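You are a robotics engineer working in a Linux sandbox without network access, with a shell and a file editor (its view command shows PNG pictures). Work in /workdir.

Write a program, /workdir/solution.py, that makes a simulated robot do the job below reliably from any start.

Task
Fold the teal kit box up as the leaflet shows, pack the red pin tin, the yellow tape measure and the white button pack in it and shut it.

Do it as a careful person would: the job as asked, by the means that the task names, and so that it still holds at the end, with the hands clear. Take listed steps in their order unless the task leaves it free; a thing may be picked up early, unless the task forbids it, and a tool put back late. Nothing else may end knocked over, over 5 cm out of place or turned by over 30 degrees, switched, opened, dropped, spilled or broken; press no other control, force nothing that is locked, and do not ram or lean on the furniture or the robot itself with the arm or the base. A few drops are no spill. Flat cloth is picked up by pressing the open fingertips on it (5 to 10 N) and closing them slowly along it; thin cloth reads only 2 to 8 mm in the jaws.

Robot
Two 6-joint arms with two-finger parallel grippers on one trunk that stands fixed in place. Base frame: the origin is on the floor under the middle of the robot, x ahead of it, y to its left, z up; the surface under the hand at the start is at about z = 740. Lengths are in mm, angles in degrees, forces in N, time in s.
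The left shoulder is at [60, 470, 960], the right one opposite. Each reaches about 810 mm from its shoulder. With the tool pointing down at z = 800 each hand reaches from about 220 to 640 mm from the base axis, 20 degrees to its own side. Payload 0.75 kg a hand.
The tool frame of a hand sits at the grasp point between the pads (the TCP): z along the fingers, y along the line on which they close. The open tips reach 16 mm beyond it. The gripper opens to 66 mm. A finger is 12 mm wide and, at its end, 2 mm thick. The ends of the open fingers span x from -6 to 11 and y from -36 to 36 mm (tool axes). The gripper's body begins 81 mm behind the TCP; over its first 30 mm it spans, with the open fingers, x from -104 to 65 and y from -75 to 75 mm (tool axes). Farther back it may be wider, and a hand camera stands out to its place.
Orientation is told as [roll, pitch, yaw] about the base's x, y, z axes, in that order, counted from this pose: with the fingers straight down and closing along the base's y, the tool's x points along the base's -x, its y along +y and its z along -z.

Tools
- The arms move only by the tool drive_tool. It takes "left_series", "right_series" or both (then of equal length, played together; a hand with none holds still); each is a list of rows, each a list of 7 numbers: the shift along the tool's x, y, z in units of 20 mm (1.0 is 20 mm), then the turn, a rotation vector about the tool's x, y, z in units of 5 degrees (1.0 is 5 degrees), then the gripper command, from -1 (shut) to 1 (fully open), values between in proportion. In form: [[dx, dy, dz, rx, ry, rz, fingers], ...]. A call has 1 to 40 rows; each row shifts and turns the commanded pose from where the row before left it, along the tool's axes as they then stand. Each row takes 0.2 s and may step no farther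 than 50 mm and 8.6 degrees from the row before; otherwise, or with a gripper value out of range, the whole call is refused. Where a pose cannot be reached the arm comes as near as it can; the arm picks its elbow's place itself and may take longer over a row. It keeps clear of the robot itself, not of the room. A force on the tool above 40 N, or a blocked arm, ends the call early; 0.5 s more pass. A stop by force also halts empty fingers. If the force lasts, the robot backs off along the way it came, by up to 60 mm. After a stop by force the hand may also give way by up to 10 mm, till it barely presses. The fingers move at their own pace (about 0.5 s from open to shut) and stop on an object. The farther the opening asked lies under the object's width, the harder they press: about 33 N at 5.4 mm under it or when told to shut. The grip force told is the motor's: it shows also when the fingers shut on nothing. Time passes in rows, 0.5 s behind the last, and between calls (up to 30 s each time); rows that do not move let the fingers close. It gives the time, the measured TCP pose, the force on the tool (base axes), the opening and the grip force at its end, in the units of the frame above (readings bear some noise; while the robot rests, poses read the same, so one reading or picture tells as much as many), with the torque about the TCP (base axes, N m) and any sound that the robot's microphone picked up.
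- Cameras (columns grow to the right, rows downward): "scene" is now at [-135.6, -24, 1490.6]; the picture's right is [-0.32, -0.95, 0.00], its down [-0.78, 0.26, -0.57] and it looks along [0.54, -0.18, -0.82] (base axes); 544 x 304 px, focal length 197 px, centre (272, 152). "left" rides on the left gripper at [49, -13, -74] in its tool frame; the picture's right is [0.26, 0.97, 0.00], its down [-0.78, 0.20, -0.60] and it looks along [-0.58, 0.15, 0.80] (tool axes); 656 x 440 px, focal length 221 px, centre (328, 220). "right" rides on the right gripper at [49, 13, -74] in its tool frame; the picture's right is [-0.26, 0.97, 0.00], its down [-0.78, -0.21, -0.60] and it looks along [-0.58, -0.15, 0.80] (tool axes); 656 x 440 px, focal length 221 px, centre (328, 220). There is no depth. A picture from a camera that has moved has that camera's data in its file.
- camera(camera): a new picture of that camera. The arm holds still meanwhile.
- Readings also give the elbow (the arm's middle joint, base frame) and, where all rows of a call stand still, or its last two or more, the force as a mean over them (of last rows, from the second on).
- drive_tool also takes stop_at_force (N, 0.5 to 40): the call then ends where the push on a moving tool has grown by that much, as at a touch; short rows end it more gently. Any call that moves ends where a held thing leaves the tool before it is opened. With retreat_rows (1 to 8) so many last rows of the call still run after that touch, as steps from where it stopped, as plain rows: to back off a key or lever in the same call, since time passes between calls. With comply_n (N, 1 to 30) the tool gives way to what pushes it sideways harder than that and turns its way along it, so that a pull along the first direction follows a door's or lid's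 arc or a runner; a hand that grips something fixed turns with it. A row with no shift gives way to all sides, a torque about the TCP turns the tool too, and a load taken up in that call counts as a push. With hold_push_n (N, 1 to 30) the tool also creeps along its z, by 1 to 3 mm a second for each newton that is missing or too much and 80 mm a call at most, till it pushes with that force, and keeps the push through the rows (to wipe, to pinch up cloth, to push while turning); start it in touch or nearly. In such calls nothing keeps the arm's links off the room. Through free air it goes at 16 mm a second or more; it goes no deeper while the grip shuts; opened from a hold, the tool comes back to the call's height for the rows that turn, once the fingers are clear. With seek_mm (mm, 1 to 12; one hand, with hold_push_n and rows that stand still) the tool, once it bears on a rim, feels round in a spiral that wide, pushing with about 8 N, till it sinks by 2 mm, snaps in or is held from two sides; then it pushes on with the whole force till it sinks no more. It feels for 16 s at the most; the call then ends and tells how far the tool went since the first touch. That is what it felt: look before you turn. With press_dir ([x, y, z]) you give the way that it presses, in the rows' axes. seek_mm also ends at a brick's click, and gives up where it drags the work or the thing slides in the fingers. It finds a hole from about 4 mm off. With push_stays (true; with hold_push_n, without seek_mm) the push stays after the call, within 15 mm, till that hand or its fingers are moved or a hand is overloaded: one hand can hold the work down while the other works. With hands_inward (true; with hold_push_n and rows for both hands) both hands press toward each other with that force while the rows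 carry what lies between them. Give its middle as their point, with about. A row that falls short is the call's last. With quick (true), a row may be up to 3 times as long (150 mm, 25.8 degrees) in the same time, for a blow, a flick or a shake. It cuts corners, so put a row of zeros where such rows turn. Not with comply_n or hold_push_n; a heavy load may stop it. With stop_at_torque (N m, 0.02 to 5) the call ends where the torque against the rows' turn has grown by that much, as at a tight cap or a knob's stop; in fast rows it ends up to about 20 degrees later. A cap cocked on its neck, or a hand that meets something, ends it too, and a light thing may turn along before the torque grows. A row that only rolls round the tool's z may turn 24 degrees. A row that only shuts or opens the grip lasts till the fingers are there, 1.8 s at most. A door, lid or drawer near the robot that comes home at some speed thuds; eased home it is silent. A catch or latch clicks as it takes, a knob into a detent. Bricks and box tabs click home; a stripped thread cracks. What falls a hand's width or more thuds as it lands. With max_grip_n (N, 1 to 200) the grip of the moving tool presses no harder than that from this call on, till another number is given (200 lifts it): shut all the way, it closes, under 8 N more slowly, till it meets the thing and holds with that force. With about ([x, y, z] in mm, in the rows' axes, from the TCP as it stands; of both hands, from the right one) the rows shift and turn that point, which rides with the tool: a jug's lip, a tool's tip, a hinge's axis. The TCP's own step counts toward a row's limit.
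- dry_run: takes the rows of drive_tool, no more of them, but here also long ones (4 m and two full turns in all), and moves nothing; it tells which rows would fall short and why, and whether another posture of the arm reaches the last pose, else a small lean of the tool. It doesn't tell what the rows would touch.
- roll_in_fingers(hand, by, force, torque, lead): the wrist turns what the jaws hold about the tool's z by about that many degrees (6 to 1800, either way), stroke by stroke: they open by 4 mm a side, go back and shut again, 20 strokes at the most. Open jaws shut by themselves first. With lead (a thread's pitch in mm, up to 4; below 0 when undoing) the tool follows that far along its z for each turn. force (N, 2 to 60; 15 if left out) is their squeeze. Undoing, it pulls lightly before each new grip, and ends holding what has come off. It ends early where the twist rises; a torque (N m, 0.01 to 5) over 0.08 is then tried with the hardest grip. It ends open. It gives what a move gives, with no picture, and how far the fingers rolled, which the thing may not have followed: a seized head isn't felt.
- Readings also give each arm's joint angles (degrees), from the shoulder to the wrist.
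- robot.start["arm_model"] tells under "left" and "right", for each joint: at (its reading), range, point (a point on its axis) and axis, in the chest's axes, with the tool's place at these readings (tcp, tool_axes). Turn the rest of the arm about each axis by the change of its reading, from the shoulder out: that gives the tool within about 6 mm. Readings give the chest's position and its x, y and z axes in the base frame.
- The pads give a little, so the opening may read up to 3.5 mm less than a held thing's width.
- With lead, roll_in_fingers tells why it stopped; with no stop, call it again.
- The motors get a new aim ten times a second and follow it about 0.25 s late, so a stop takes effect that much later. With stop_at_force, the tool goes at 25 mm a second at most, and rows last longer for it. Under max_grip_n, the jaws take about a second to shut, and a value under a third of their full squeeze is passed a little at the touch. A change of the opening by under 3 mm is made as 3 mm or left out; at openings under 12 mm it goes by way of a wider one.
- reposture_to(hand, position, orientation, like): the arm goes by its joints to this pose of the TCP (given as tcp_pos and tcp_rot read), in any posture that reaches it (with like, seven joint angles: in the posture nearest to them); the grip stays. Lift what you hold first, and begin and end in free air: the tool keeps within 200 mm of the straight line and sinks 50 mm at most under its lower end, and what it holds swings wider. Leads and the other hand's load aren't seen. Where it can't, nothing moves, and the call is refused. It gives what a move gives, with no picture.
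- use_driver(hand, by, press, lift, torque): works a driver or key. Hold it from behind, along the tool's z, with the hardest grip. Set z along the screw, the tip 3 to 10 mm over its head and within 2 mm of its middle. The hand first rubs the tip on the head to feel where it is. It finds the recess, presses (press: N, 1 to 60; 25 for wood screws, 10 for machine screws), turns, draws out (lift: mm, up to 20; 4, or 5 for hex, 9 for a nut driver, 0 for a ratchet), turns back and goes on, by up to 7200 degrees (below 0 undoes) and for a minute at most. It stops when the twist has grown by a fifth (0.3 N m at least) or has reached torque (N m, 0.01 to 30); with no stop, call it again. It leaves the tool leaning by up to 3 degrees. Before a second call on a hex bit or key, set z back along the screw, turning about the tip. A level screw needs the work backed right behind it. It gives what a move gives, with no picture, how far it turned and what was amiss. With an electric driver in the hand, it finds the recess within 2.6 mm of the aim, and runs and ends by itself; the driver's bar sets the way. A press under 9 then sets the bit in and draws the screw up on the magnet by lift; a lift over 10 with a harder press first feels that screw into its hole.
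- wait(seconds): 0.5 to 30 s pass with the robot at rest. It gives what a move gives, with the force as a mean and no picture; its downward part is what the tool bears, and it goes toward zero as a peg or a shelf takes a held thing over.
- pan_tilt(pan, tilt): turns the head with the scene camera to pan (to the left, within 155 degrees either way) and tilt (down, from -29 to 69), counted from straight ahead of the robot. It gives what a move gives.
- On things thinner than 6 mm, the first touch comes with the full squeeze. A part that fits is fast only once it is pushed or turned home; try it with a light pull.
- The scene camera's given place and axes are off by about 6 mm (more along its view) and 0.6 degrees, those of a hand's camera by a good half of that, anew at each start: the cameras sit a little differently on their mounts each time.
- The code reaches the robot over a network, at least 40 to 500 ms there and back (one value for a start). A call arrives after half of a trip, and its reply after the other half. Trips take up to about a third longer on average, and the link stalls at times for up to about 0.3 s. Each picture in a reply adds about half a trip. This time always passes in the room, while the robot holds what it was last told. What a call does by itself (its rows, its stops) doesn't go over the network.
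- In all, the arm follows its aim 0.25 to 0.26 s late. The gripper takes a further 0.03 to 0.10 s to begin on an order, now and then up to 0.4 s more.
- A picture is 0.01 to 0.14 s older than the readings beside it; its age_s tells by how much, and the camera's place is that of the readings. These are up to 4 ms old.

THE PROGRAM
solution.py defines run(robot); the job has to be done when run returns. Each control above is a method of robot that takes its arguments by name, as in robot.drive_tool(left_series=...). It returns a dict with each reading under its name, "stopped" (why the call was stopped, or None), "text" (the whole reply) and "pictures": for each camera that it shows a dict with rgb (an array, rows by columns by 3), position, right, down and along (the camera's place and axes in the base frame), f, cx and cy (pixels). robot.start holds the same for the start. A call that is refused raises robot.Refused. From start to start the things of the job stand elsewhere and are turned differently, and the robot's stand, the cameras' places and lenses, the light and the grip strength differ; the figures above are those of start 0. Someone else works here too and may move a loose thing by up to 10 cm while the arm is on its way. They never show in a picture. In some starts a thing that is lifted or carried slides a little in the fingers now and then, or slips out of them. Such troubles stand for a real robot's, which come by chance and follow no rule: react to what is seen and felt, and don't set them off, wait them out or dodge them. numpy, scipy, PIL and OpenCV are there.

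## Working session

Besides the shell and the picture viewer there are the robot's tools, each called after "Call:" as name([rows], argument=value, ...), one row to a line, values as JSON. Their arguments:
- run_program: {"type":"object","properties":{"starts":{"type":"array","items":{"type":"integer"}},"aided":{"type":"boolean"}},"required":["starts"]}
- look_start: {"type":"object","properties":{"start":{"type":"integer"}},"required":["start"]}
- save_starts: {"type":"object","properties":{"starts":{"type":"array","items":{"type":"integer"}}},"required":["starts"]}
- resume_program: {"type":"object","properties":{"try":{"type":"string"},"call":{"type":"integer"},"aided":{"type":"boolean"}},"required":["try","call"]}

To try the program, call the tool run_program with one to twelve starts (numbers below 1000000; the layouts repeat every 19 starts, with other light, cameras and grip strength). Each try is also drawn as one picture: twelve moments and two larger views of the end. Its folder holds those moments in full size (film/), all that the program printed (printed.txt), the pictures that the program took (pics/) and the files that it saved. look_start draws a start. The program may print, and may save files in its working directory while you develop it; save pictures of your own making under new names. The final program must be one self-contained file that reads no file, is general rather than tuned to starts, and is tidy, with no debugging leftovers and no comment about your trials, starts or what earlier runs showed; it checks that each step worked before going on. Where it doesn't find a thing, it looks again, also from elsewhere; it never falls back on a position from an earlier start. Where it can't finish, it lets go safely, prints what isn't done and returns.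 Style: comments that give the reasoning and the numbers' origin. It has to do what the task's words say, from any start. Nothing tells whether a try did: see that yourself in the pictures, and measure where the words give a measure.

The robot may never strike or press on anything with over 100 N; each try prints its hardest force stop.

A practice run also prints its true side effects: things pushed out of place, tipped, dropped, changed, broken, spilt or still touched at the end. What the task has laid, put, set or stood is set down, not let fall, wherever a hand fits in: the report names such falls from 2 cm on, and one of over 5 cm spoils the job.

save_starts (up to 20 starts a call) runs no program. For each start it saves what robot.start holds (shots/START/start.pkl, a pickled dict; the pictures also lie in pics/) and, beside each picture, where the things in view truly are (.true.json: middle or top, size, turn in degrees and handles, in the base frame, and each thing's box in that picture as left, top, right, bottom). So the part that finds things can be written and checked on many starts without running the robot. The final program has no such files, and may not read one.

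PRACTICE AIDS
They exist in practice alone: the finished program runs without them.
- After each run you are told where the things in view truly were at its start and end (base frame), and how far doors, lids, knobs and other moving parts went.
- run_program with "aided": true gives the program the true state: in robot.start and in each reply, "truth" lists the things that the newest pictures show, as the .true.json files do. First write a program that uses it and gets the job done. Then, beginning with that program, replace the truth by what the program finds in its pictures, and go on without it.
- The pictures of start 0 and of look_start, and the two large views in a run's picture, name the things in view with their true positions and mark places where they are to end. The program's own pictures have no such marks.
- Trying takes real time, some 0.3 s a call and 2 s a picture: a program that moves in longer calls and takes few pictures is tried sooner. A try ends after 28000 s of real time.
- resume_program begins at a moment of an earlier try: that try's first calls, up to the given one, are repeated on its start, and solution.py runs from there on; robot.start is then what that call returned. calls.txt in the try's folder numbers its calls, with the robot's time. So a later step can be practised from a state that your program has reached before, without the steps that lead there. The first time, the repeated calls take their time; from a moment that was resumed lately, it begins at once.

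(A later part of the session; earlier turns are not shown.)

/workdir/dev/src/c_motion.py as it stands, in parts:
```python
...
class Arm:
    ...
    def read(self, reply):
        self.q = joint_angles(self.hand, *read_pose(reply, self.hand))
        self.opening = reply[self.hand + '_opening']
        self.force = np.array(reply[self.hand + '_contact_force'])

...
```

```bash
cd /workdir/dev; cat src/d_room.py src/e_place.py src/f_stroke.py src/j_job.py
```

```text
# ---------------------------------------------------------------------------------------------
# Keeping clear. The hand is a few blocks in the tool frame, as (x, |y|, distance behind the tips).
# ---------------------------------------------------------------------------------------------
HAND_BLOCKS = np.array([[[-30, -1, 97], [31, 75, 141]],      # the rail of the fingers
                        [[28, -1, 81], [61, 34, 108]],       # the hand camera
                        [[-108, -1, 111], [-28, 23, 158]],   # the housing opposite to it
                        [[-36, -1, 141], [32, 34, 240]]],    # the wrist
                       float)
BLOCK_POINTS = np.array([(x, y, -back) for low, high in HAND_BLOCKS for x in (low[0], high[0])
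                         for y in (-high[1], high[1]) for back in (low[2], high[2])])
# The robot stops a hand that, by its own readings, comes nearer to its deck than this x, below this height.
DECK_EDGE, DECK_TOP = 177.0, 885.0
# A margin (mm) that is good enough; more counts for nothing.
AMPLE = 12.0


def block_gap(points, low, high):
    """The least distance of some points from a block; below 0 if one is inside."""
    beyond = np.maximum(low - points, points - high)
    return (length(np.maximum(beyond, 0)) + np.minimum(beyond.max(-1), 0)).min(-1, initial=np.inf)


def hand_gap(pose, points):
    """How far the nearest of some points is from a hand. A finger is a wedge 51 mm long."""
    local = (points - pose.p) @ pose.R * [1, 1, -1]
    local[:, 1] = np.abs(local[:, 1])
    k = np.clip(local[:, 2:], 0, 51)
    finger = (vec(-4.7, pose.opening / 2, 0) + k * [-0.37, 0.1, 0],
              vec(4.7, pose.opening / 2 + 2.3, 97) + k * [0.41, 0.42, 0])
    return min(block_gap(local, low, high) for low, high in (finger, *HAND_BLOCKS))


def hand_points(pose):
    """The corners of a hand's blocks, and then points on the backs of its fingers."""
    fingers = [(x, s * (pose.opening / 2 + 2.3 + 0.42 * k), -k) for s in (1, -1)
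               for x, k in ((-24, 51), (26, 51), (0, 24), (0, 0))]
    return pose.p[..., None, :] + np.vstack([BLOCK_POINTS, fingers]) @ np.swapaxes(pose.R, -1, -2)


def hands_gap(a, b):
    """The margin between two hands; the robot itself keeps them some 15 mm apart."""
    def outline(pose):
        corners = hand_points(pose)
        blocks = corners[:len(BLOCK_POINTS)].reshape(-1, 8, 1, 3)
        return np.vstack([corners, ((blocks + blocks.transpose(0, 2, 1, 3)) / 2).reshape(-1, 3)])
    return min(hand_gap(a, outline(b)), hand_gap(b, outline(a))) - 18


def box_points(box, without=()):
    """Points along the edges of the box's panels."""
    frames = [(box.frame(name), EDGES[name][0]) for name in PANELS if name not in without]
    return np.vstack([p + points @ R.T for (p, R), points in frames])


def raised(box, without=()):
    points = box_points(box, without)
    return points[points[:, 2] > TABLE + 8]


def clearance(poses, points):
    """The least gap that some poses of a hand leave to some points and, but for the fingers, to the table."""
    return min(min(hand_gap(pose, points), hand_points(pose)[:len(BLOCK_POINTS), 2].min() - TABLE + 5) for pose in poses)


def touching(point, R, push, toward=-Z):
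    """The pose in which the shut fingertips bear on a point, with the corner that lies toward a direction."""
    return Pose(point - R[:, 0] * np.clip(8 * toward @ R[:, 0], -1, 1) * 4.7, R, 0, push)


def facing(hand, point):
    """The heading from a hand's shoulder to a point."""
    return angle_of(*(point - shoulder(hand))[1::-1])


def other(hand):
    return HANDS[hand == 'left']


class Leaflet:
    """It stands on a foot line 420 mm long, is 265 mm high and leans back by 30 degrees."""

    def __init__(self, foot, yaw):
        self.foot, self.R = vec(foot[0], foot[1], TABLE), rot(Z, yaw)

    def gap(self, points, beside=0.0):
        local = (points - self.foot) @ self.R
        local[..., 0] = local[..., 0] * cos(30) - local[..., 2] * sin(30)
        return block_gap(local, vec(0, -210 - beside, -50), vec(400, 210 + beside, 265 + beside)) - 4


class Board:
    """The notions board, 100 by 270 mm, taken as high as the things on it."""

    def __init__(self, centre, yaw):
        self.centre, self.R = vec(centre[0], centre[1], TABLE), rot(Z, yaw)

    def gap(self, points):
        return block_gap((points - self.centre) @ self.R, vec(-50, -135, -50), vec(50, 135, 31))


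class Room:
    """The robot among the things on the table: what leaves room, and how a hand gets somewhere."""
    PARK = {'left': Pose((330, 520, 1000), aim(-30, 80), FULL_OPENING),
            'right': Pose((330, -330, 980), aim(50, 75), FULL_OPENING)}

    def __init__(self, body):
        self.body, self.arms = body, body.arms
        self.box = self.leaflet = self.board = None

    def margin(self, hand, pose, fingers_clear=True):
        """The least margin (mm) that a pose, or each of a stack, leaves to the joints' limits and the furnishings."""
        arm = self.arms[hand]
        q = arm.joints(pose)
        # A joint's degree counts as 3 mm; 4 degrees stay in hand for sag and pressing.
        reach = 3 * (inside_range(q) - 4)
        p, R, joints = chain(hand, q + arm.lag[:, 0] + arm.give(q, pose))
        corners = hand_points(pose)
        both = np.concatenate([corners + 10 * X, hand_points(pose.but(p=p + R @ TIP, R=R))], -2)
        deck = np.maximum(both[..., 0] - DECK_EDGE, both[..., 2] - DECK_TOP).min(-1)
        elbow, wrist = joints[2][0][..., None, :], joints[3][0][..., None, :]
        forearm = wrist + (elbow - wrist) * np.linspace(0, 0.6, 4)[:, None]
        # Only the hand's corners are tested, so the leaflet is taken a little wider and higher than it is.
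        return np.min([reach, deck, self.leaflet.gap(corners, 20), self.leaflet.gap(forearm) - 45,
                       self.board.gap(corners[..., :None if fingers_clear else len(BLOCK_POINTS), :])], axis=0)

    def lying_margin(self, box, placings):
        """The margin that the box itself leaves to the leaflet and the board, at each of some placings."""
        flat = box.placed(0 * Z)
        points = np.vstack([flat.at(*corner, 0, name) for name, panel in PANELS.items()
                            for corner in np.vstack([panel.outline, (panel.outline + np.roll(panel.outline, 1, 0)) / 2])])
        points = points[length(points[:, :2] / [88, 120]) > 1]
        points = points @ np.swapaxes(rot(Z, placings[..., 2]), -1, -2) + (placings * [1, 1, 0])[..., None, :]
        return np.minimum(self.leaflet.gap(points, 5), self.board.gap(points) - 4)

    def route(self, hand, pose):
        """Poses that lead up, over and down to a pose, by the lowest way that is clear."""
        arm, points, neighbour = self.arms[hand], raised(self.box), self.arms[other(hand)].goal
        start, best = arm.goal.free(), None

        def margin(at):
            gap = hands_gap(at, neighbour) if length(at.p - neighbour.p) < 520 else np.inf
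            return min(self.margin(hand, at), hand_gap(at, points), gap, hand_points(at)[:, 2].min() - TABLE)

        enough = min(15, margin(start), margin(pose)) - 2
        for height in (0, 820, 870, 930, 1010, 1080):
            ends = [end.shifted(max(height - end.p[2], 0) * Z) for end in (start, pose)]
            if height and not all(map(arm.reaches, ends)):
                continue
            over = arm.swing(*ends)
            worst = min(map(margin, over + [start.toward(ends[0], 0.5), pose.toward(ends[1], 0.5)]))
            if best is None or worst > best[0]:
                best = (worst, over + [pose])
            if worst >= enough:
                break
        return best[1] if best[0] > min(enough, 0) - 6 else None

    def go(self, hand, pose, within=None):
        """Takes a hand to a pose through free air; the other hand is parked if it bars the way."""
        for _ in range(3):
            route = self.route(hand, pose)
            if route is None and pose is not self.PARK[hand]:
                self.park(other(hand))
                route = self.route(hand, pose)
            if route is None:
                raise Failed(f'there is no clear way for the {hand} hand')
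            if self.body.fly(hand, *route, step=32, within=within):
                return
            self.body.move(hand, self.arms[hand].pose.free(25), step=8)
        raise Failed(f'the {hand} hand was stopped on its way')

    def park(self, hand):
        if length(self.arms[hand].goal.p - self.PARK[hand].p) > 5:
            self.go(hand, self.PARK[hand])

    def press(self, hand, pose):
        """Comes down on a pose from above and takes up its push."""
        self.go(hand, pose.free(10), within=2)
        self.body.move(hand, pose.free(), pose, step=4)

    def let_go(self, hand, rise=25.0):
        """Takes the push off where the hand stands, so that the springy arm does not drag the box."""
        arm = self.arms[hand]
        here = arm.pose.but(opening=arm.goal.opening)
        self.body.move(hand, here.but(push=arm.goal.push / 2), here, here.free(rise), step=6)


# ---------------------------------------------------------------------------------------------
# Placing the box. The strip between the deck and the leaflet is hardly wider than the blank, so
# before a step the box is slid, if need be, to a place that leaves room for it and for the next.
# ---------------------------------------------------------------------------------------------
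# Fingers hold on card about twice as well as card holds on the table (0.8 against 0.4).
TABLE_FRICTION, SLIDING_PRESS = 0.4, 9.0
PLACINGS = np.stack(np.meshgrid(np.arange(264, 470, 6.0), np.arange(-40, 381, 20.0), np.arange(-35, 26, 5.0)), -1).reshape(-1, 3)


class Way:
    """One way of doing a step: its settings, each hand's key poses in the frame of the box (the first is
    where it hovers and looks), and the gap that these leave to the box and between the hands.
    A step is given as a function that yields its ways for a box, the best liked first."""

    def __init__(self, settings, poses, gap):
        self.settings, self.poses, self.gap = settings, poses, gap
        if len(poses) == 2:
            self.gap = min(gap, *(hands_gap(a, b) for a in poses['left'][1:] for b in poses['right'][1:]))


def handles(hand):
    """The step of pressing on the box to slide it: the left hand on the flat lid, the right on the flat front or the floor."""
    def step(box):
        if hand == 'left':
            places = (200, 150, 245) if box['back'] < 4 else ()
        else:
            places = ((-105, -162) if box['front'] + box['top'] + box['inner'] < 5 else ()) + (-20, 25)
        points = raised(box)
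        for elevation in (80, 64, 48):
            for v in places:
                for u in (0, 45, -45):
                    for heading in (-75, -30) if hand == 'left' else (70,):
                        pose = touching(box.at(u, v, CARD), aim(heading, elevation), -SLIDING_PRESS * Z)
                        yield Way(pose, {hand: [pose]}, clearance([pose], points))
    return step


class Placer(Room):
    def rate(self, step, placings):
        """For each placing of the box, the best margin among a step's ways, and the way that has it."""
        best, chosen = np.full(len(placings), -25.0), np.full(len(placings), None)
        for way in step(self.box.placed(0 * Z)):
            margin = np.full(len(placings), min(way.gap, AMPLE))
            for hand, poses in way.poses.items():
                for pose in poses[::-1]:
                    rivals = margin > best + 1
                    if rivals.any():
                        margin[rivals] = np.minimum(margin[rivals], self.margin(hand, pose.placed(placings[rivals])))
            better = margin > best + 1
            best[better], chosen[better] = margin[better], way
            if np.all(best >= AMPLE - 1):
                break
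        return best, chosen

    def choose(self, step):
        margins, ways = self.rate(step, self.box.placing[None])
        return margins[0], ways[0]

    def best_handle(self, hand, placings):
        """The way for a hand to press on the box that has the best margin at the worst of some placings."""
        best = (-np.inf, None)
        for way in handles(hand)(self.box.placed(0 * Z)):
            margin = min(way.gap, self.margin(hand, way.settings.placed(placings)).min())
            if margin > best[0] + 1:
                best = (margin, way.settings)
            if margin > 8:
                break
        return best

    def slide_path(self, end):
        """Placings that lead from the box's to another, past the leaflet and the board: margin and list."""
        start = self.box.placing
        near = min(start[0], end[0])
        best, allowed = (-np.inf, None), min(*self.lying_margin(self.box, np.array([start, end])), 5) - 2
        for via in (start, vec(near, end[1], start[2]), vec(near, start[1], end[2]), vec(near, *np.maximum(start, end)[1:])):
            path = [start]
            for corner in (via, end):
                count = int(np.ceil(length((corner - path[-1]) * [1, 1, 4]) / 6))
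                path += list(np.linspace(path[-1], corner, count + 1)[1:])
            margin = self.lying_margin(self.box, np.array(path)).min() - allowed
            if margin > best[0]:
                best = (margin, np.array(path))
            if margin >= 0:
                break
        return best

    def best_placing(self, step, later):
        """Where the box should go for a step, with an eye to some later steps."""
        # The table ends 375 mm before the leaflet.
        placings = PLACINGS[PLACINGS[:, 0] >= min(self.box['x'], self.leaflet.foot[0] - 260)]
        lying = self.lying_margin(self.box, placings)
        placings, lying = placings[lying > 0], lying[lying > 0]
        margin = np.minimum(self.rate(step, placings)[0], lying)
        placings, margin = placings[margin > -12], margin[margin > -12]
        for hand in HANDS:
            margin = np.minimum(margin, self.rate(handles(hand), placings)[0] + 6)
        good = margin > margin.max(initial=-12) - 6
        placings, worth = placings[good], margin[good]
        # A mm of margin is worth 25 mm of sliding, and a slide that is saved about 150 mm.
        worth -= length((placings - self.box.placing) * [1, 1, 3]) / 25
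        share = np.ones(len(placings))
        for following in later:
            share = np.minimum(share, np.clip((self.rate(following, placings)[0] + 2) / 10, 0, 1))
            worth += 6 * share
        best = (-np.inf, None)
        for i in np.argsort(-worth)[:60]:
            if worth[i] <= best[0]:
                break
            ends = np.array([self.box.placing, placings[i]])
            lack = min(0, self.slide_path(placings[i])[0], *(self.best_handle(hand, ends)[0] for hand in HANDS))
            if worth[i] + 3 * lack > best[0] and lack > -8:
                best = (worth[i] + 3 * lack, placings[i])
        return best[1]

    def slide(self, placing):
        """Both hands press on the box and take it to a placing."""
        body, arms, placings = self.body, self.arms, self.slide_path(placing)[1]
        paths = {hand: list(map(self.best_handle(hand, placings)[1].placed, placings)) for hand in HANDS}
        for hand, path in paths.items():
            self.go(hand, path[0].free(70))
        self.observe(*HANDS)
        if length(self.box.placing - placings[0]) > 6:
            return
        for hand, path in paths.items():
            body.fly(hand, path[0].free(10), within=2)
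        body.play({hand: body.path(hand, [path[0].free(), path[0]], 3) for hand, path in paths.items()})
        body.play({hand: [b.but(push=b.push + (b.p - a.p) / max(length(b.p - a.p), 2) * TABLE_FRICTION * SLIDING_PRESS)
                          for a, b in zip(path, path[1:])] for hand, path in paths.items()})
        # The arms are soft, so they are led on by what they still lack.
        for _ in range(3):
            lack = {hand: (paths[hand][-1].p - arms[hand].pose.p) * [1, 1, 0] for hand in HANDS}
            if max(map(length, lack.values())) < 2.5:
                break
            body.play({hand: body.path(hand, [arms[hand].goal.shifted(lack[hand])], 3) for hand in HANDS})
        ends = {hand: paths[hand][-1].but(p=arms[hand].pose.p) for hand in HANDS}
        body.play({hand: body.path(hand, [end, end.free(), end.free(15)], 5) + body.path(hand, [end.free(70)], 20)[-3:]
                   for hand, end in ends.items()})
        self.box = self.box.placed(placing)
        self.observe(*HANDS)

    def get_ready(self, step, later=()):
        """Makes room for a step, takes the hands to where they hover for it, and looks at the box from
        there, since it may have been moved meanwhile. Gives the settings of the best way to do the step."""
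        slides = 0
        for _ in range(10):
            margin, way = self.choose(step)
            if margin < -2 * slides and slides < 5:
                placing, slides = self.best_placing(step, later), slides + 1
                if placing is not None and length(placing - self.box.placing) > 4:
                    self.slide(placing)
                continue
            if margin < -10:
                break
            hovers = {hand: poses[0].placed(self.box.placing) for hand, poses in way.poses.items()}
            away = [hand for hand, pose in hovers.items() if self.arms[hand].goal.steps_to(pose, 45) > 1]
            if not away and self.body.looked:
                return way.settings
            for hand in HANDS:
                if hand not in hovers or hand in away and len(hovers) == 2 and hands_gap(self.arms[hand].goal, hovers[other(hand)]) < 10:
                    self.park(hand)
            for hand in away:
                self.go(hand, hovers[hand])
            self.observe(*hovers)
        raise Failed('there is no room on the table for the next step')


# ---------------------------------------------------------------------------------------------
# Folding a flap with one hand. One fingertip pins the card just inside the crease, the other takes
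# the flap's edge, and the hand leans over about the first; so the blank is not pushed about.
# ---------------------------------------------------------------------------------------------
# A crease that was bent to an angle springs back to SET_SHARE of what lay beyond SET_FROM degrees.
SET_SHARE, SET_FROM = 0.6, 14.0
# A crease's spring (N mm for each degree and each mm of its length).
CREASE_STIFFNESS = 0.047
# At a greater lean the rail of the fingers would come down on the card.
MOST_LEAN = 50.0
# Where along its crease a flap may be taken, and the heading of a hand that closes across it.
GRIPS = {'far': ((0, 55, -55), -90), 'near': ((0, 55, -55), -90), 'far wing': ((-205, -240), -90),
         'near wing': ((205, 240), -90), 'tuck': ((0, 40, -40), 0)}


def set_after(bend):
    return SET_SHARE * (bend - SET_FROM)


def crease_moment(name, now, bend):
    """What it takes (N mm) to bend a crease that rests at one angle to another."""
    panel = PANELS[name]
    return CREASE_STIFFNESS * np.ptp(panel.outline @ panel.axis[:2]) * max(bend - max(now, set_after(bend)), 0)


class Stroke:
    """One stroke on a flap, at a place along its crease."""

    def __init__(self, box, name, along):
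        panel = PANELS[name]
        self.name, self.set = name, max(box[name], 0.0)
        self.span = np.max((panel.outline - panel.crease[:2]) @ panel.outward[:2])
        self.outward, self.axis = box.R @ panel.outward, box.R @ panel.axis
        self.crease = box.at(*(panel.crease + along * panel.axis)[:2], CARD)
        self.upright = aim(box['yaw'] + GRIPS[name][1], 90)
        # The outer tip has to come down beyond the flap's edge, which is less sure when it is raised.
        beyond = self.span * cos(self.set) + 4 + 4 * sin(self.set)
        # A flap that lies flat is held by friction alone; then the inner tip is safest in the crease.
        self.flat = self.set < 17
        self.inset = 4 if self.flat else min(FULL_OPENING - beyond, 42)
        self.opening = min(self.inset + beyond + 1, FULL_OPENING)
        self.lean = np.interp(self.inset, [26, 42], [MOST_LEAN, 42])
        self.caught = self.span * sin(self.set)
        self.start = self.pose(-np.degrees(CARD / self.opening), self.opening, 0)
        self.hover = self.start.but(opening=FULL_OPENING).free(80)

    def pose(self, lean, opening, press, bend=0.0):
        turn = rot(self.axis, lean)
        half = turn @ self.outward * opening / 2
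        return Pose(self.crease - self.inset * self.outward + half, turn @ self.upright, opening, -press * Z,
                    np.cross(half, press * Z) + self.axis * crease_moment(self.name, self.set, bend))

    def opening_for(self, lean, bend):
        """The opening at which the outer finger holds the flap at an angle, by its face or else by its tip."""
        crease = vec(self.inset * cos(lean) - CARD / 2 * sin(lean), -self.inset * sin(lean) - CARD / 2 * cos(lean))
        along = vec(cos(bend - lean), sin(bend - lean))
        root = crease + CARD / 2 * vec(along[1], -along[0])
        edge = root + self.span * along
        tip = root + along * min(self.span, -root[1] / max(along[1], 0.01))
        return max(edge[0] - 0.1 * edge[1], tip[0])

    def holding(self, lean, bend, press):
        return self.pose(lean, self.opening_for(lean, bend), press, bend)

    def carried(self, lean):
        """The flap's angle at a lean, while its edge sticks to the finger where it was caught."""
        sine = (self.caught + self.inset * sin(lean)) / self.span
        return max(self.set, lean + min(np.degrees(np.arcsin(min(sine, 1))), 60))


def strokes_on(name):
    """The step of folding a flap: the strokes that it takes from here on, at any place along the crease."""
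    def step(box):
        points = raised(box, [part for part, panel in PANELS.items() if name in (part, panel.parent)])
        for hand in HANDS if name in ('far', 'near') else ('left',):
            for along in GRIPS[name][0]:
                now, last = Stroke(box, name, along), Stroke(box.but({name: max(box[name], 70)}), name, along)
                poses = [now.hover, now.pose(-3 * now.flat, now.opening, 20),
                         now.holding(now.lean, now.carried(now.lean), 16), last.holding(last.lean, 140, 14)]
                yield Way((hand, along), {hand: poses}, clearance(poses[:3], points))
    return step


class Folder(Placer):
    def stroke(self, name, hand, along, bend, squeeze):
        body, stroke = self.body, Stroke(self.box, name, along)
        lean, reached, leans = stroke.lean, stroke.carried(stroke.lean), np.linspace(0, stroke.lean, 11)
        body.fly(hand, stroke.start.free(stroke.caught + 12), within=1.2)
        if stroke.caught > 10:
            body.fly(hand, stroke.start.free(10), step=10, within=1.5)
        easing = []
        if stroke.flat:
            # The jaws shut on the rim so hard that friction lifts it as the hand leans. All the load is on the inner
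            # tip, and the hand pulls inward, since the outer tip would rather stick to the table than reach the rim.
            body.move(hand, stroke.start, stroke.pose(-3, stroke.opening, 22), step=3)
            path = [(stroke.holding(-3, stroke.set, 22), 3)] * 6 + [(stroke.holding(a, stroke.carried(a), 22 - a / 8), 3 - a / 17) for a in leans]
            body.play({hand: [pose.but(opening=30, push=pose.push - drag * stroke.outward) for pose, drag in path]}, max_grip_n=17)
        else:
            body.move(hand, stroke.start, stroke.pose(0, stroke.opening, 16), step=3)
            path = [stroke.holding(a, stroke.carried(a), 16 - a / 25) for a in leans]
            body.move(hand, *[pose.but(opening=pose.opening + 1) for pose in path], step=12, max_grip_n=18)
            # Only a flap that stands steeply against the finger slides on it; a flatter one would jam.
            if stroke.set > 33:
                folding = [stroke.holding(lean, a, 14) for a in np.arange(bend, min(reached, bend - 1), -6)[::-1]]
                body.play({hand: body.path(hand, folding, 10) + folding[-1:] * 3}, max_grip_n=squeeze)
                easing = [stroke.pose(lean, stroke.opening_for(lean, reached), 5)]
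        wide = np.minimum(stroke.opening_for(lean, reached) + vec(6, 14), FULL_OPENING)
        body.move(hand, *easing, stroke.pose(lean - 22, wide[0], 6), stroke.pose(lean - 32, wide[1], 0),
                  stroke.pose(8, stroke.opening, 0).free(8), step=10)
        body.fly(hand, stroke.hover)
        self.box = self.box.but({name: max(stroke.set, min(set_after(bend if easing else reached), 85))})
        self.observe(hand)

    def fold(self, name, wanted, enough, bend, squeeze, later):
        """Strokes a flap till it rests at the wanted angle; a lesser one is enough once it gains no more."""
        gain = np.inf
        for _ in range(16):
            before = self.box[name]
            if before >= wanted or before >= enough and gain < 2.5:
                return
            self.stroke(name, *self.get_ready(strokes_on(name), later), bend, squeeze)
            gain = self.box[name] - before
        if self.box[name] < enough:
            raise Failed(f'the {name} flap does not stay folded')


# ---------------------------------------------------------------------------------------------
# The job.
# ---------------------------------------------------------------------------------------------
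class Job(Packer):
    def survey(self):
        body = self.body
        views = [View(name, picture) for name, picture in body.robot.start['pictures'].items()]
        maps = sum(card_map(view, view.given) * (1 if view.name == 'scene' else 0.3) for view in views)
        _, box = search_blank(maps, np.arange(-60, 61, 3))
        body.fly('right', self.PARK['right'])
        views = []
        for hand, s in SIDE.items():
            x, y = box['x'], box['y'] + (60 if hand == 'left' else -30)
            for dx, dy, z, R in ((-20, 90, 900, aim(-90 * s, 90, 15 * s)), (-20, 20, 850, aim(-80 * s, 60, 90 * s)),
                                 (-40, 20, 870, aim(0, 105)), (10, 20, 850, aim(-60 * s, 55, -100 * s)),
                                 (-10, 60, 850, aim(-90 * s, 80))):
                pose = Pose((max(x + dx, 290), y + dy * s, z), R, FULL_OPENING)
                while inside_range(self.arms[hand].joints(pose)) < 6 and abs(pose.p[1]) < 400:
                    pose = pose.shifted(vec(-5, 20 * s, 0))
                body.fly(hand, *self.arms[hand].swing(self.arms[hand].goal, pose)[1:], step=32)
                views.append(body.look(hand))
            body.fly(hand, *self.arms[hand].swing(self.arms[hand].goal, self.PARK[hand])[1:], step=32)
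        views.append(body.look('scene'))
        cals, body.scene_error, self.box, misses = calibrate(views, box)
        for hand, arm in self.arms.items():
            arm.cal = cals[hand]
            arm.goal = arm.pose
        return misses

    def fold_sides(self):
        self.fold('far', 82, 76, 165, 30, [strokes_on('near')])
        self.fold('near', 82, 76, 165, 30, [ear_step(EARS[0])])

    def fold_ears(self):
        for i, name in enumerate(EARS):
            self.fold_ear(name, [*map(ear_step, EARS[i + 1:]), front_step])

    def fold_flaps(self):
        later = [strokes_on('near wing'), strokes_on('tuck')]
        self.fold('far wing', 89, 86, 165, 24, later)
        self.fold('near wing', 89, 86, 165, 24, later[1:])
        self.fold('tuck', *VARIANT['tuck'], 24, [])

    def stand_back(self):
        self.find_things()
        steps = [back_step, *map(self.pack_step, SIZES), shut_step]
        if min(self.choose(step)[0] for step in steps) < 3:
            self.slide(self.best_placing(steps[0], steps[1:]))
        self.fold_back(steps[1:])

    def pack_all(self):
        self.park('left')
        for name in SIZES:
            self.pack(name, [])
```

```bash
cd /workdir/dev; cat src/h_lid.py src/i_pack.py truth.py spy.py build.sh
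```

```text
# ---------------------------------------------------------------------------------------------
# The back wall and the lid.
# ---------------------------------------------------------------------------------------------
LIFTED = 68.0


def made_up(box):
    """The box as it will be once its front is locked and the lid's flaps are folded."""
    return box.but({name: max(box[name], 88) for name in ('far', 'near', 'front', 'top', 'inner', 'far wing', 'near wing')},
                   tuck=max(box['tuck'], 70))


def lifting_pose(box, back, opening, share):
    """The left hand on the tuck flap, by which it lifts the lid; it turns by a share of the lid's angle only."""
    bent, axis = box.but(back=back), box.R @ PANELS['back'].axis
    R = rot(axis, box['tuck'] + box['lid'] + box['back'] - 90 + share * (back - box['back'])) @ aim(box['yaw'], 90)
    return Pose(bent.at(0, TUCK_END - 16, CARD / 2, 'tuck'), R, opening, 1.5 * bent.inward('back') * (back > box['back']))


def lid_pose(box, back, lid, radius, force):
    """The shut left hand pushing on the lid from behind, so many mm from its crease."""
    bent = box.but(back=back, lid=lid)
    R = aim(box['yaw'] - 90, np.interp(back + lid, [40, 90, 160], [18, 32, 55]))
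    return touching(bent.at(0, LID_CREASE + radius, 0, 'lid'), R, force * bent.inward('lid'), bent.inward('lid'))


def behind_lid(box, radius):
    start = lid_pose(box, box['back'], box['lid'], radius, 0)
    return [start.shifted(60 * box.R[:, 1]), start.shifted(12 * box.R[:, 1])]


def tuck_pose(box, lid, tuck):
    """The shut right hand pushing on the tuck flap from the front."""
    bent, radius = box.but(back=90, lid=lid, tuck=tuck), 29
    force = crease_moment('tuck', box['tuck'], tuck) / radius
    return touching(bent.at(0, TUCK_CREASE + radius, 0, 'tuck'), aim(box['yaw'] + 90, 36),
                    force * bent.inward('tuck'), bent.inward('tuck'))


def on_ridge(box, push):
    """The right hand lying on the top of the front wall, which a fingertip would slip off."""
    R = aim(box['yaw'] + 90, 33)
    return Pose(box.at(0, -72, WALL + CARD + 0.5) + 14 * R[:, 2] + 10.4 * R[:, 0] * np.sign(R[2, 0]), R, 0, box.R @ vec(0, *push))


def back_step(box):
    box = made_up(box)
    rest, upright = box.but(back=max(box['back'], set_after(LIFTED))), box.but(back=92)
    for share in (0.7, 0.45):
        lifting = [lifting_pose(box, box['back'], 30, share).free(70)] + [lifting_pose(box, a, 0, share) for a in (0, LIFTED)]
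        pushing = [*behind_lid(rest, 122), lid_pose(box, 92, 0, 122, 2)]
        for v, elevation, spin in ((-5, 76, -90), (-5, 76, 90), (8, 64, -90), (8, 64, 90), (-5, 70, 0)):
            hold = holding(box, 'right', v, elevation, -12 * Z, spin)
            yield Way((share, hold), {'left': lifting * (box['back'] < 22) + pushing, 'right': [hold.free(80), hold]},
                      clearance([hold], raised(upright)) + 4)


def shut_step(box):
    box = made_up(box).but(back=max(box['back'], 45))
    left = [*behind_lid(box, 110), lid_pose(box, 90, 0, 110, 2), lid_pose(box, 90, 90, 75, 18)]
    right = [on_ridge(box, (0, 0)).free(50), on_ridge(box, (3, -14)), tuck_pose(box, 66, 55), tuck_pose(box, 75, 100)]
    yield Way((), {'left': left, 'right': right}, AMPLE)


class Lid(Tray):
    def lift_lid(self, share):
        body, box = self.body, self.box
        body.fly('left', lifting_pose(box, box['back'], 30, share).free(32), within=2)
        body.fly('left', lifting_pose(box, box['back'], 30, share), step=10)
        body.play({'left': [lifting_pose(box, box['back'], 0, share)] * 7}, max_grip_n=18)
        body.follow('left', [lifting_pose(box, a, 0, share) for a in np.linspace(box['back'], LIFTED, 9)[1:]], every=2, step=12)
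        down = [lifting_pose(box, a, 0, share).free() for a in np.linspace(LIFTED, set_after(LIFTED), 4)]
        loose = down[-1].but(opening=34)
        body.move('left', *down, loose, loose, loose.shifted(-45 * loose.R[:, 2]), step=12)
        self.box = box.but(back=set_after(LIFTED))

    def raise_back(self, share, hold):
        body = self.body
        self.press('right', hold.placed(self.box.placing))
        if self.box['back'] < 22:
            self.lift_lid(share)
            self.go('left', behind_lid(self.box, 122)[0])
            self.observe('left')
        box = self.box
        if box['back'] >= 22:
            angles = np.linspace(box['back'], 92, 9)
            body.fly('left', behind_lid(box, 122)[1], within=3)
            body.follow('left', [lid_pose(box, a, box['lid'], 122, a / 50) for a in angles], every=3, step=12)
            self.box = box.but(back=set_after(92))
            body.move('left', *[lid_pose(box, a, box['lid'], 122, 0) for a in np.linspace(92, 40, 5)],
                      behind_lid(self.box, 122)[0], step=16)
        self.let_go('right', 80)
        self.observe(*HANDS)

    def fold_back(self, later):
        for _ in range(4):
            if self.box['back'] > 38:
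                return
            self.raise_back(*self.get_ready(back_step, later))
        if self.box['back'] < 30:
            raise Failed('the back wall does not stay up')

    def push_shut(self):
        body, box, V = self.body, self.box, self.box.R[:, 1]
        self.press('right', on_ridge(box, (3, -14)))
        body.fly('left', behind_lid(box, 110)[1], within=3)
        body.heard = ''
        # The back wall has to stand before the wings come down, which is from 43 degrees of the lid on.
        body.follow('left', [lid_pose(box, a, box['lid'], 110, a / 45) for a in np.linspace(box['back'], 90, 6)], every=3, step=12)
        body.follow('left', [lid_pose(box, 90, a, np.interp(a, [0, 66], [110, 75]), 3) for a in (12, 24, 35, 44, 52, 58)
                             if a > box['lid'] or a == 58], step=8)
        clear = tuck_pose(box, 66, box['tuck']).free().shifted(-22 * V)
        self.let_go('right', 8)
        body.fly('right', self.arms['right'].goal.shifted(-45 * V), clear, step=12, within=2)
        body.follow('left', [lid_pose(box, 90, a, 75, 3.5) for a in (63, 66, 66)])
        body.look('right')
        # The left hand leans forward against the push on the tuck flap.
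        last = tuck_pose(box, 66, 105)
        braced = lid_pose(box, 90, 66, 75, 5)
        body.follow('left', [braced.but(push=braced.push - 0.3 * last.push)], limit=(14, 10))
        body.follow('right', [tuck_pose(box, 66, a) for a in np.linspace(min(box['tuck'], 95), 105, 4)])
        for lid in (70, 73, 76):
            down = lid_pose(box, 90, lid, 75, 6)
            body.play({hand: body.path(hand, [pose.shifted(self.arms[hand].ahead)], 3) for hand, pose in
                       (('left', down.but(push=down.push - 0.3 * last.push)), ('right', tuck_pose(box, lid, 104)))})
        body.follow('left', [lid_pose(box, 90, 78, 75, 6)])
        body.move('right', self.arms['right'].pose.free(3).shifted(-12 * V), clear.shifted(-25 * V), step=8)
        body.look('right')
        for lid, force in ((84, 7), (90, 8), (90, 14), (90, 20)):
            body.follow('left', [lid_pose(box, 90, lid, 75, force)], limit=(10, 3))
        self.let_go('left', 40)
        body.fly('left', self.arms['left'].goal.free(90).shifted(40 * V))
        self.box = box.but(back=90, lid=90, tuck=90)
        self.observe(*HANDS)

    def shut(self):
        for _ in range(2):
            self.get_ready(shut_step)
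            self.push_shut()
            if self.box['back'] + self.box['lid'] > 170 and self.box['lid'] > 84:
                return
        raise Failed('the lid does not stay shut')


# ---------------------------------------------------------------------------------------------
# Packing.
# ---------------------------------------------------------------------------------------------
# Length, width and height (mm).
SIZES = {'red pin tin': (66, 44, 20), 'white button pack': (70, 46, 21), 'yellow tape measure': (50, 50, 19)}
# Where each may lie in the box, as (u, v, direction of its length). These leave room for the fingers
# beside it, and for the wings and the tuck flap along the walls.
SLOTS = {'red pin tin': ((-39, 25, 0), (-31, 26, 90)), 'white button pack': ((39, 25, 0), (31, 25, 90)),
         'yellow tape measure': ((0, -33, 90),)}


class Thing:
    """A thing to be packed: the middle of its underside, and the direction of its length."""

    def __init__(self, name, foot, yaw):
        self.name, self.foot, self.yaw = name, np.array(foot, float), yaw
        self.length, self.width, self.height = SIZES[name]

    def grip(self, heading, tilt, opening, lean=0.0):
        """The hand across its width, tilted along its length and leaning sideways, the tips 4 mm over its foot."""
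        R = rot(rot(Z, heading) @ X, lean) @ aim(heading, 90 - tilt)
        return Pose(self.foot + (10 + abs(lean) / 4) * Z + 6 * R[:, 2], R, opening)


class Packer(Lid):
    def best_pick(self, thing, tilt):
        """The margin and the pose with which the right hand takes a thing at a tilt."""
        turns = (0, 180) if thing.length > thing.width else (0, 45, 90, 135, 180, 225, 270, 315)
        picks = [(lean, thing.grip(thing.yaw + turn, tilt, FULL_OPENING, lean)) for lean in (0, 7, -7, 14, -14) for turn in turns]
        rated = [(min(AMPLE, *(self.margin('right', pose, False) for pose in (pick, pick.free(80)))) - abs(lean) / 2
                  - abs(self.arms['right'].joints(pick)[5]) / 100 + 1, pick) for lean, pick in picks]
        return max(rated, key=lambda pair: pair[0])

    def pack_step(self, name):
        def step(box):
            box = made_up(box).but(back=max(box['back'], 46))
            points, thing = raised(box), self.things[name]
            for tilt in (0, 12, -12, 25, -25):
                reach, pick = self.best_pick(thing, tilt)
                for u, v, yaw in SLOTS[name]:
                    for turn in (0, 180):
                        put = Thing(name, box.at(u, v, CARD), yaw).grip(yaw + turn, tilt, thing.width + 7)
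                        yield Way((pick, put), {'right': [put.free(85), put]}, min(reach, clearance([put], points) + 8))
        return step

    def pack(self, name, later):
        body, arm, step = self.body, self.arms['right'], self.pack_step(name)
        if self.choose(step)[0] < -10:
            raise Failed(f'the right hand cannot bring the {name} into the box')
        pick, put = self.choose(step)[1].settings
        self.go('right', pick.free(90))
        self.find_things()
        pick, put = self.choose(step)[1].settings
        thing, put = self.things[name], put.placed(self.box.placing)
        body.fly('right', pick.free(30), within=1.5)
        body.fly('right', pick, step=8, within=2.5)
        body.play({'right': [pick.but(opening=0)] * 8}, max_grip_n=12)
        body.fly('right', pick.but(opening=0).free(85), step=14)
        self.go('right', put.but(opening=0).free(85))
        body.look('right')
        body.fly('right', put.but(opening=0).free(55), within=1.5)
        body.fly('right', put.but(opening=0).free(8), step=8, within=1.5)
        body.move('right', put.but(opening=0, push=-2 * Z), step=3)
        body.play({'right': [put] * 4})
        body.fly('right', put.free(20), put.free(95), step=10)
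        self.observe('right')
def true_observe(self, *hands):
    r = self.body.robot
    for h in hands: self.body.look(h)
    if len(hands) != 1: self.body.look('scene')
    st = r.state(); p, yaw = to_seen(self, (st['x'], st['y']), st['yaw'])
    self.box = self.box.but(st).placed((*p, yaw)); log('   ->', r.n, r.brief(True))
    if 'box leaflet' in r.things:
        t = r.things['box leaflet']; p, yaw = to_seen(self, vec(*t['centre']) - rot(Z, t['yaw'] + 90) @ X * 96, t['yaw'] + 90); self.leaflet = Leaflet(p, yaw)
    elif self.leaflet is None: self.leaflet = Leaflet((max(self.box['x'] + 151, 474), 140), 0)
    if 'notions board' not in r.things and self.board is None: self.board = Board((450, -240), 0)
    if 'notions board' in r.things:
        t = r.things['notions board']; self.board = Board(*to_seen(self, t['centre'], t['yaw']))
Room.observe = true_observe
def true_things(self):
    self.body.look('right'); self.things = {}
    for name in SIZES:
        if name not in self.body.robot.things: self.body.look('scene')
        t = self.body.robot.things[name]; p, yaw = to_seen(self, t['centre'], t['yaw']); self.things[name] = Thing(name, (*p, t['foot_top_z'][0]), yaw)
        log('   thing', name, t['centre'], t['yaw'], t['tilt'])
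Room.find_things = true_things
def begin(robot):
    global JOB
    JOB = job = Job(Body(Spy(robot))); misses = job.survey(); st = job.body.robot.state()
    job.frame = (vec(st['x'], st['y'], st['yaw']), job.box.placing)
    log('SURVEY', *job.frame, [(len(r), np.median(abs(r)).round(2).item()) for r in misses]); [log(a.cal.values) for a in job.arms.values()]
    job.observe(); return job
def stages(job, first='fold_sides', last=None):
    names = ['fold_sides', 'fold_ears', 'lock_front', 'fold_flaps', 'stand_back', 'pack_all', 'shut']
    try:
        for name in names[names.index(first):names.index(last) + 1 if last else None]:
            getattr(job, name)(); save(job, name)
        print('done')
    except Exception as e:
        log(traceback.format_exc()); print('failed in', name, repr(e))
    print(job.body.robot.brief(True))


# ------------------------------- development only -------------------------------
import pickle, glob, time, sys, types, traceback
np.set_printoptions(suppress=True, precision=1, linewidth=200)
LOG = open('log.txt', 'w')
def log(*a): print(*a, file=LOG, flush=True)
SHORT = {'left side': 'near', 'right side': 'far', 'left front ear': 'near front ear', 'right front ear': 'far front ear', 'left back ear': 'near back ear',
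         'right back ear': 'far back ear', 'front wall': 'front', 'wall top': 'top', 'inner wall': 'inner', 'back wall': 'back', 'lid': 'lid', 'left lid wing': 'near wing', 'right lid wing': 'far wing'}
ABBR = {'far': 'F', 'near': 'N', 'front': 'fr', 'top': 'to', 'inner': 'in', 'back': 'ba', 'lid': 'li', 'tuck': 'tu', 'far wing': 'Fw', 'near wing': 'Nw', 'far front ear': 'Ff', 'near front ear': 'Nf', 'far back ear': 'Fb', 'near back ear': 'Nb'}
class Spy:
    def __init__(s, robot, n=0):
        s.robot = robot; s.start = robot.start; s.Refused = robot.Refused; s.n = n; s.truth = robot.start.get('truth'); s.last = robot.start; s.bad = 0; s.known = {}; s.things = {}; s.shown = {}; s.note()
    def __getattr__(s, name):
        def call(**kw):
            r = getattr(s.robot, name)(**kw); s.n += 1; s.truth = r.get('truth', s.truth); s.note()
            if 'left_tcp_pos' in r: s.last = r
            extra = [l for l in r['text'].split('\n') if not l.startswith(('t:', 'left_', 'right_', 'chest', 'left joints', 'right joints', 'head', 'taken', 'stops so far'))]
            if extra: log('   !', s.n, str(extra)[:220])
            return r
        return call
    def note(s):
        for t in s.truth or []:
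            s.things[t['name']] = t
            if t['name'] == 'teal kit box': s.known.update(x=t['centre'][0], y=t['centre'][1], yaw=t['yaw'], z=t['centre'][2], tilt=t['tilt'])
            elif 'now' in t and t['name'].startswith('teal'): s.known[SHORT.get(t['name'][13:], 'tuck')] = t['now']
    def state(s): return {k: v for k, v in s.known.items() if k not in ('z', 'tilt')}
    def brief(s, full=False):
        out = [f'{ABBR.get(k, k)}={v:g}' for k, v in s.known.items() if (abs(v) > .5 and (k != 'z' or v > 742) if full else abs(v - s.shown.get(k, 0)) >= 1)]
        s.shown.update({k: v for k, v in s.known.items() if full or abs(v - s.shown.get(k, 0)) >= 1}); return ' '.join(out)
JOB = None
def who():
    skip = ('play', 'spy_play', 'move', 'fly', 'follow', 'who', '<listcomp>', '<dictcomp>', 'spy_look', 'look')
    return next(f'{f.name}' for f in traceback.extract_stack()[::-1] if f.name not in skip)
_play = Body.play
def spy_play(self, paths, free=False, **options):
    done = _play(self, paths, free, **options); box = JOB.box if JOB else None; parts = []
    for h in paths:
        a = self.arms[h]; R = box.R if box else np.eye(3)
        parts.append(f"{h[0]} {np.round(box.local(a.pose.p) if box else a.pose.p).astype(int)} e{(a.pose.p - a.goal.p + a.ahead) @ R} F{np.round(a.force @ R).astype(int)} o{a.opening:.0f} g{self.reply[h + '_gripper_force']:.0f}")
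    log(' ', self.robot.n, who(), *parts, '|', self.robot.brief()); return done
Body.play = spy_play
PICS = []
_look = Body.look
def spy_look(self, name):
    view = _look(self, name)
    PICS.append(dict(n=self.robot.n, name=name, q=view.q, opening=view.opening, truth=dict(self.robot.known), things=dict(self.robot.things), who=[f.name for f in traceback.extract_stack()[-5:-1]], prior=JOB.box.state if JOB and JOB.box else None,
                     cal={h: a.cal.values for h, a in self.arms.items()}, arms={h: (a.q, a.opening) for h, a in self.arms.items()}, scene_error=self.scene_error, frame=getattr(JOB, 'frame', None)))
    pickle.dump(PICS, open('pics.pkl', 'wb')); return view
Body.look = spy_look
def timed(cls, name, show=lambda *a: ''):
    f = getattr(cls, name)
    def g(self, *a, **k):
        t = time.process_time(); log(f'>{name}', *[x for x in a if isinstance(x, (str, int, float, np.ndarray))]); r = f(self, *a, **k)
        if show(r) != '': log(f'<{name}', show(r), f'cpu {time.process_time() - t:.1f}')
        return r
    setattr(cls, name, g)
timed(Placer, 'best_placing', lambda r: str(r)); timed(Folder, 'stroke'); timed(Tray, 'push_ear'); timed(Tray, 'roll_front'); timed(Tray, 'pry_front'); timed(Tray, 'crease_top'); timed(Lid, 'raise_back'); timed(Lid, 'push_shut'); timed(Packer, 'pack')
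_choose = Placer.choose
def spy_choose(self, step):
    r = _choose(self, step); log('  margin', step.__qualname__.split('.')[0], round(r[0], 1)); return r
Placer.choose = spy_choose
def _mod():
    m = types.ModuleType('solmod'); sys.modules['solmod'] = m
    for k, v in list(globals().items()):
        if isinstance(v, type) and v.__module__ in (__name__, 'solmod', 'builtins') and k[0].isupper(): v.__module__ = 'solmod'; setattr(m, k, v)
def save(job, name):
    _mod(); body = job.body; r, rep = body.robot, body.reply; body.robot = None; body.reply = {k: v for k, v in rep.items() if k != 'pictures'}
    pickle.dump((r.n, r.known, r.things, job), open(f'ck_{name}.pkl', 'wb')); body.robot = r; body.reply = rep; log('CHECKPOINT', name, 'call', r.n, 't', rep['t'], r.brief(True))
def job_from(robot, run, name):
    global JOB
    _mod(); n, known, things, JOB = pickle.load(open(glob.glob(f'/workdir/runs/{run}*/ck_{name}.pkl')[0], 'rb'))
    JOB.body.robot = Spy(robot, n); JOB.body.robot.known = {**known, **JOB.body.robot.known}; JOB.body.robot.things = {**things, **JOB.body.robot.things}; return JOB
def to_seen(job, p, yaw):
    """true frame -> the frame of the calibration"""
    true, seen = job.frame; d = seen[2] - true[2]
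    return (rot(Z, d) @ (vec(p[0], p[1], 0) - true * [1, 1, 0]) + seen * [1, 1, 0])[:2], yaw + d
#!/bin/bash
cd /workdir/dev; cat src/*.py "$@" > ../solution.py; python3 -m py_compile ../solution.py
```

```bash
cd /workdir; python3 - <<'E'
import re
for l in open('runs/032_start16/calls.txt').read().split('\n')[:3]: print(l[:200])
E
cd dev; ./lg 032 150 2>/dev/null | grep -n -E '^>|->' | head -70; cat lg
```

```text
1 3.6 s drive_tool
2 6.8 s drive_tool
3 6.8 s camera
19: -> 25 x=304 y=22 yaw=27
24: -> 28 x=304 y=22 yaw=27
26:>stroke far left 0 165 30
36: -> 38 x=303 y=22 yaw=27
38:>stroke far left 0 165 30
46: -> 46 x=303 y=22 yaw=27 F=1.1
48:>stroke far left 0 165 30
54: -> 52 x=301 y=22 yaw=27
56:>stroke far left 0 165 30
62: -> 58 x=304 y=19 yaw=27
64:>stroke far left 0 165 30
72: -> 66 x=302 y=19 yaw=26
74:>stroke far left 0 165 30
81: -> 73 x=303 y=18 yaw=26 F=1.1
83:>stroke far left 0 165 30
89: -> 79 x=303 y=18 yaw=26
91:>stroke far left 0 165 30
98: -> 86 x=302 y=18 yaw=26
100:>stroke far left 0 165 30
109: -> 95 x=301 y=17 yaw=26
111:>stroke far left 0 165 30
118: -> 102 x=301 y=16 yaw=26
120:>stroke far left 0 165 30
127: -> 109 x=302 y=15 yaw=26
129:>stroke far left 0 165 30
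138: -> 118 x=300 y=14 yaw=25 F=1.7
#!/bin/bash
d=$(ls -d /workdir/runs/${1:-}* | tail -1); echo $d; sed 's/  */ /g; s/\[ /[/g; s/ \]/]/g' $d/log.txt | cut -c1-${2:-260}; tail -c 1500 $d/printed.txt
```

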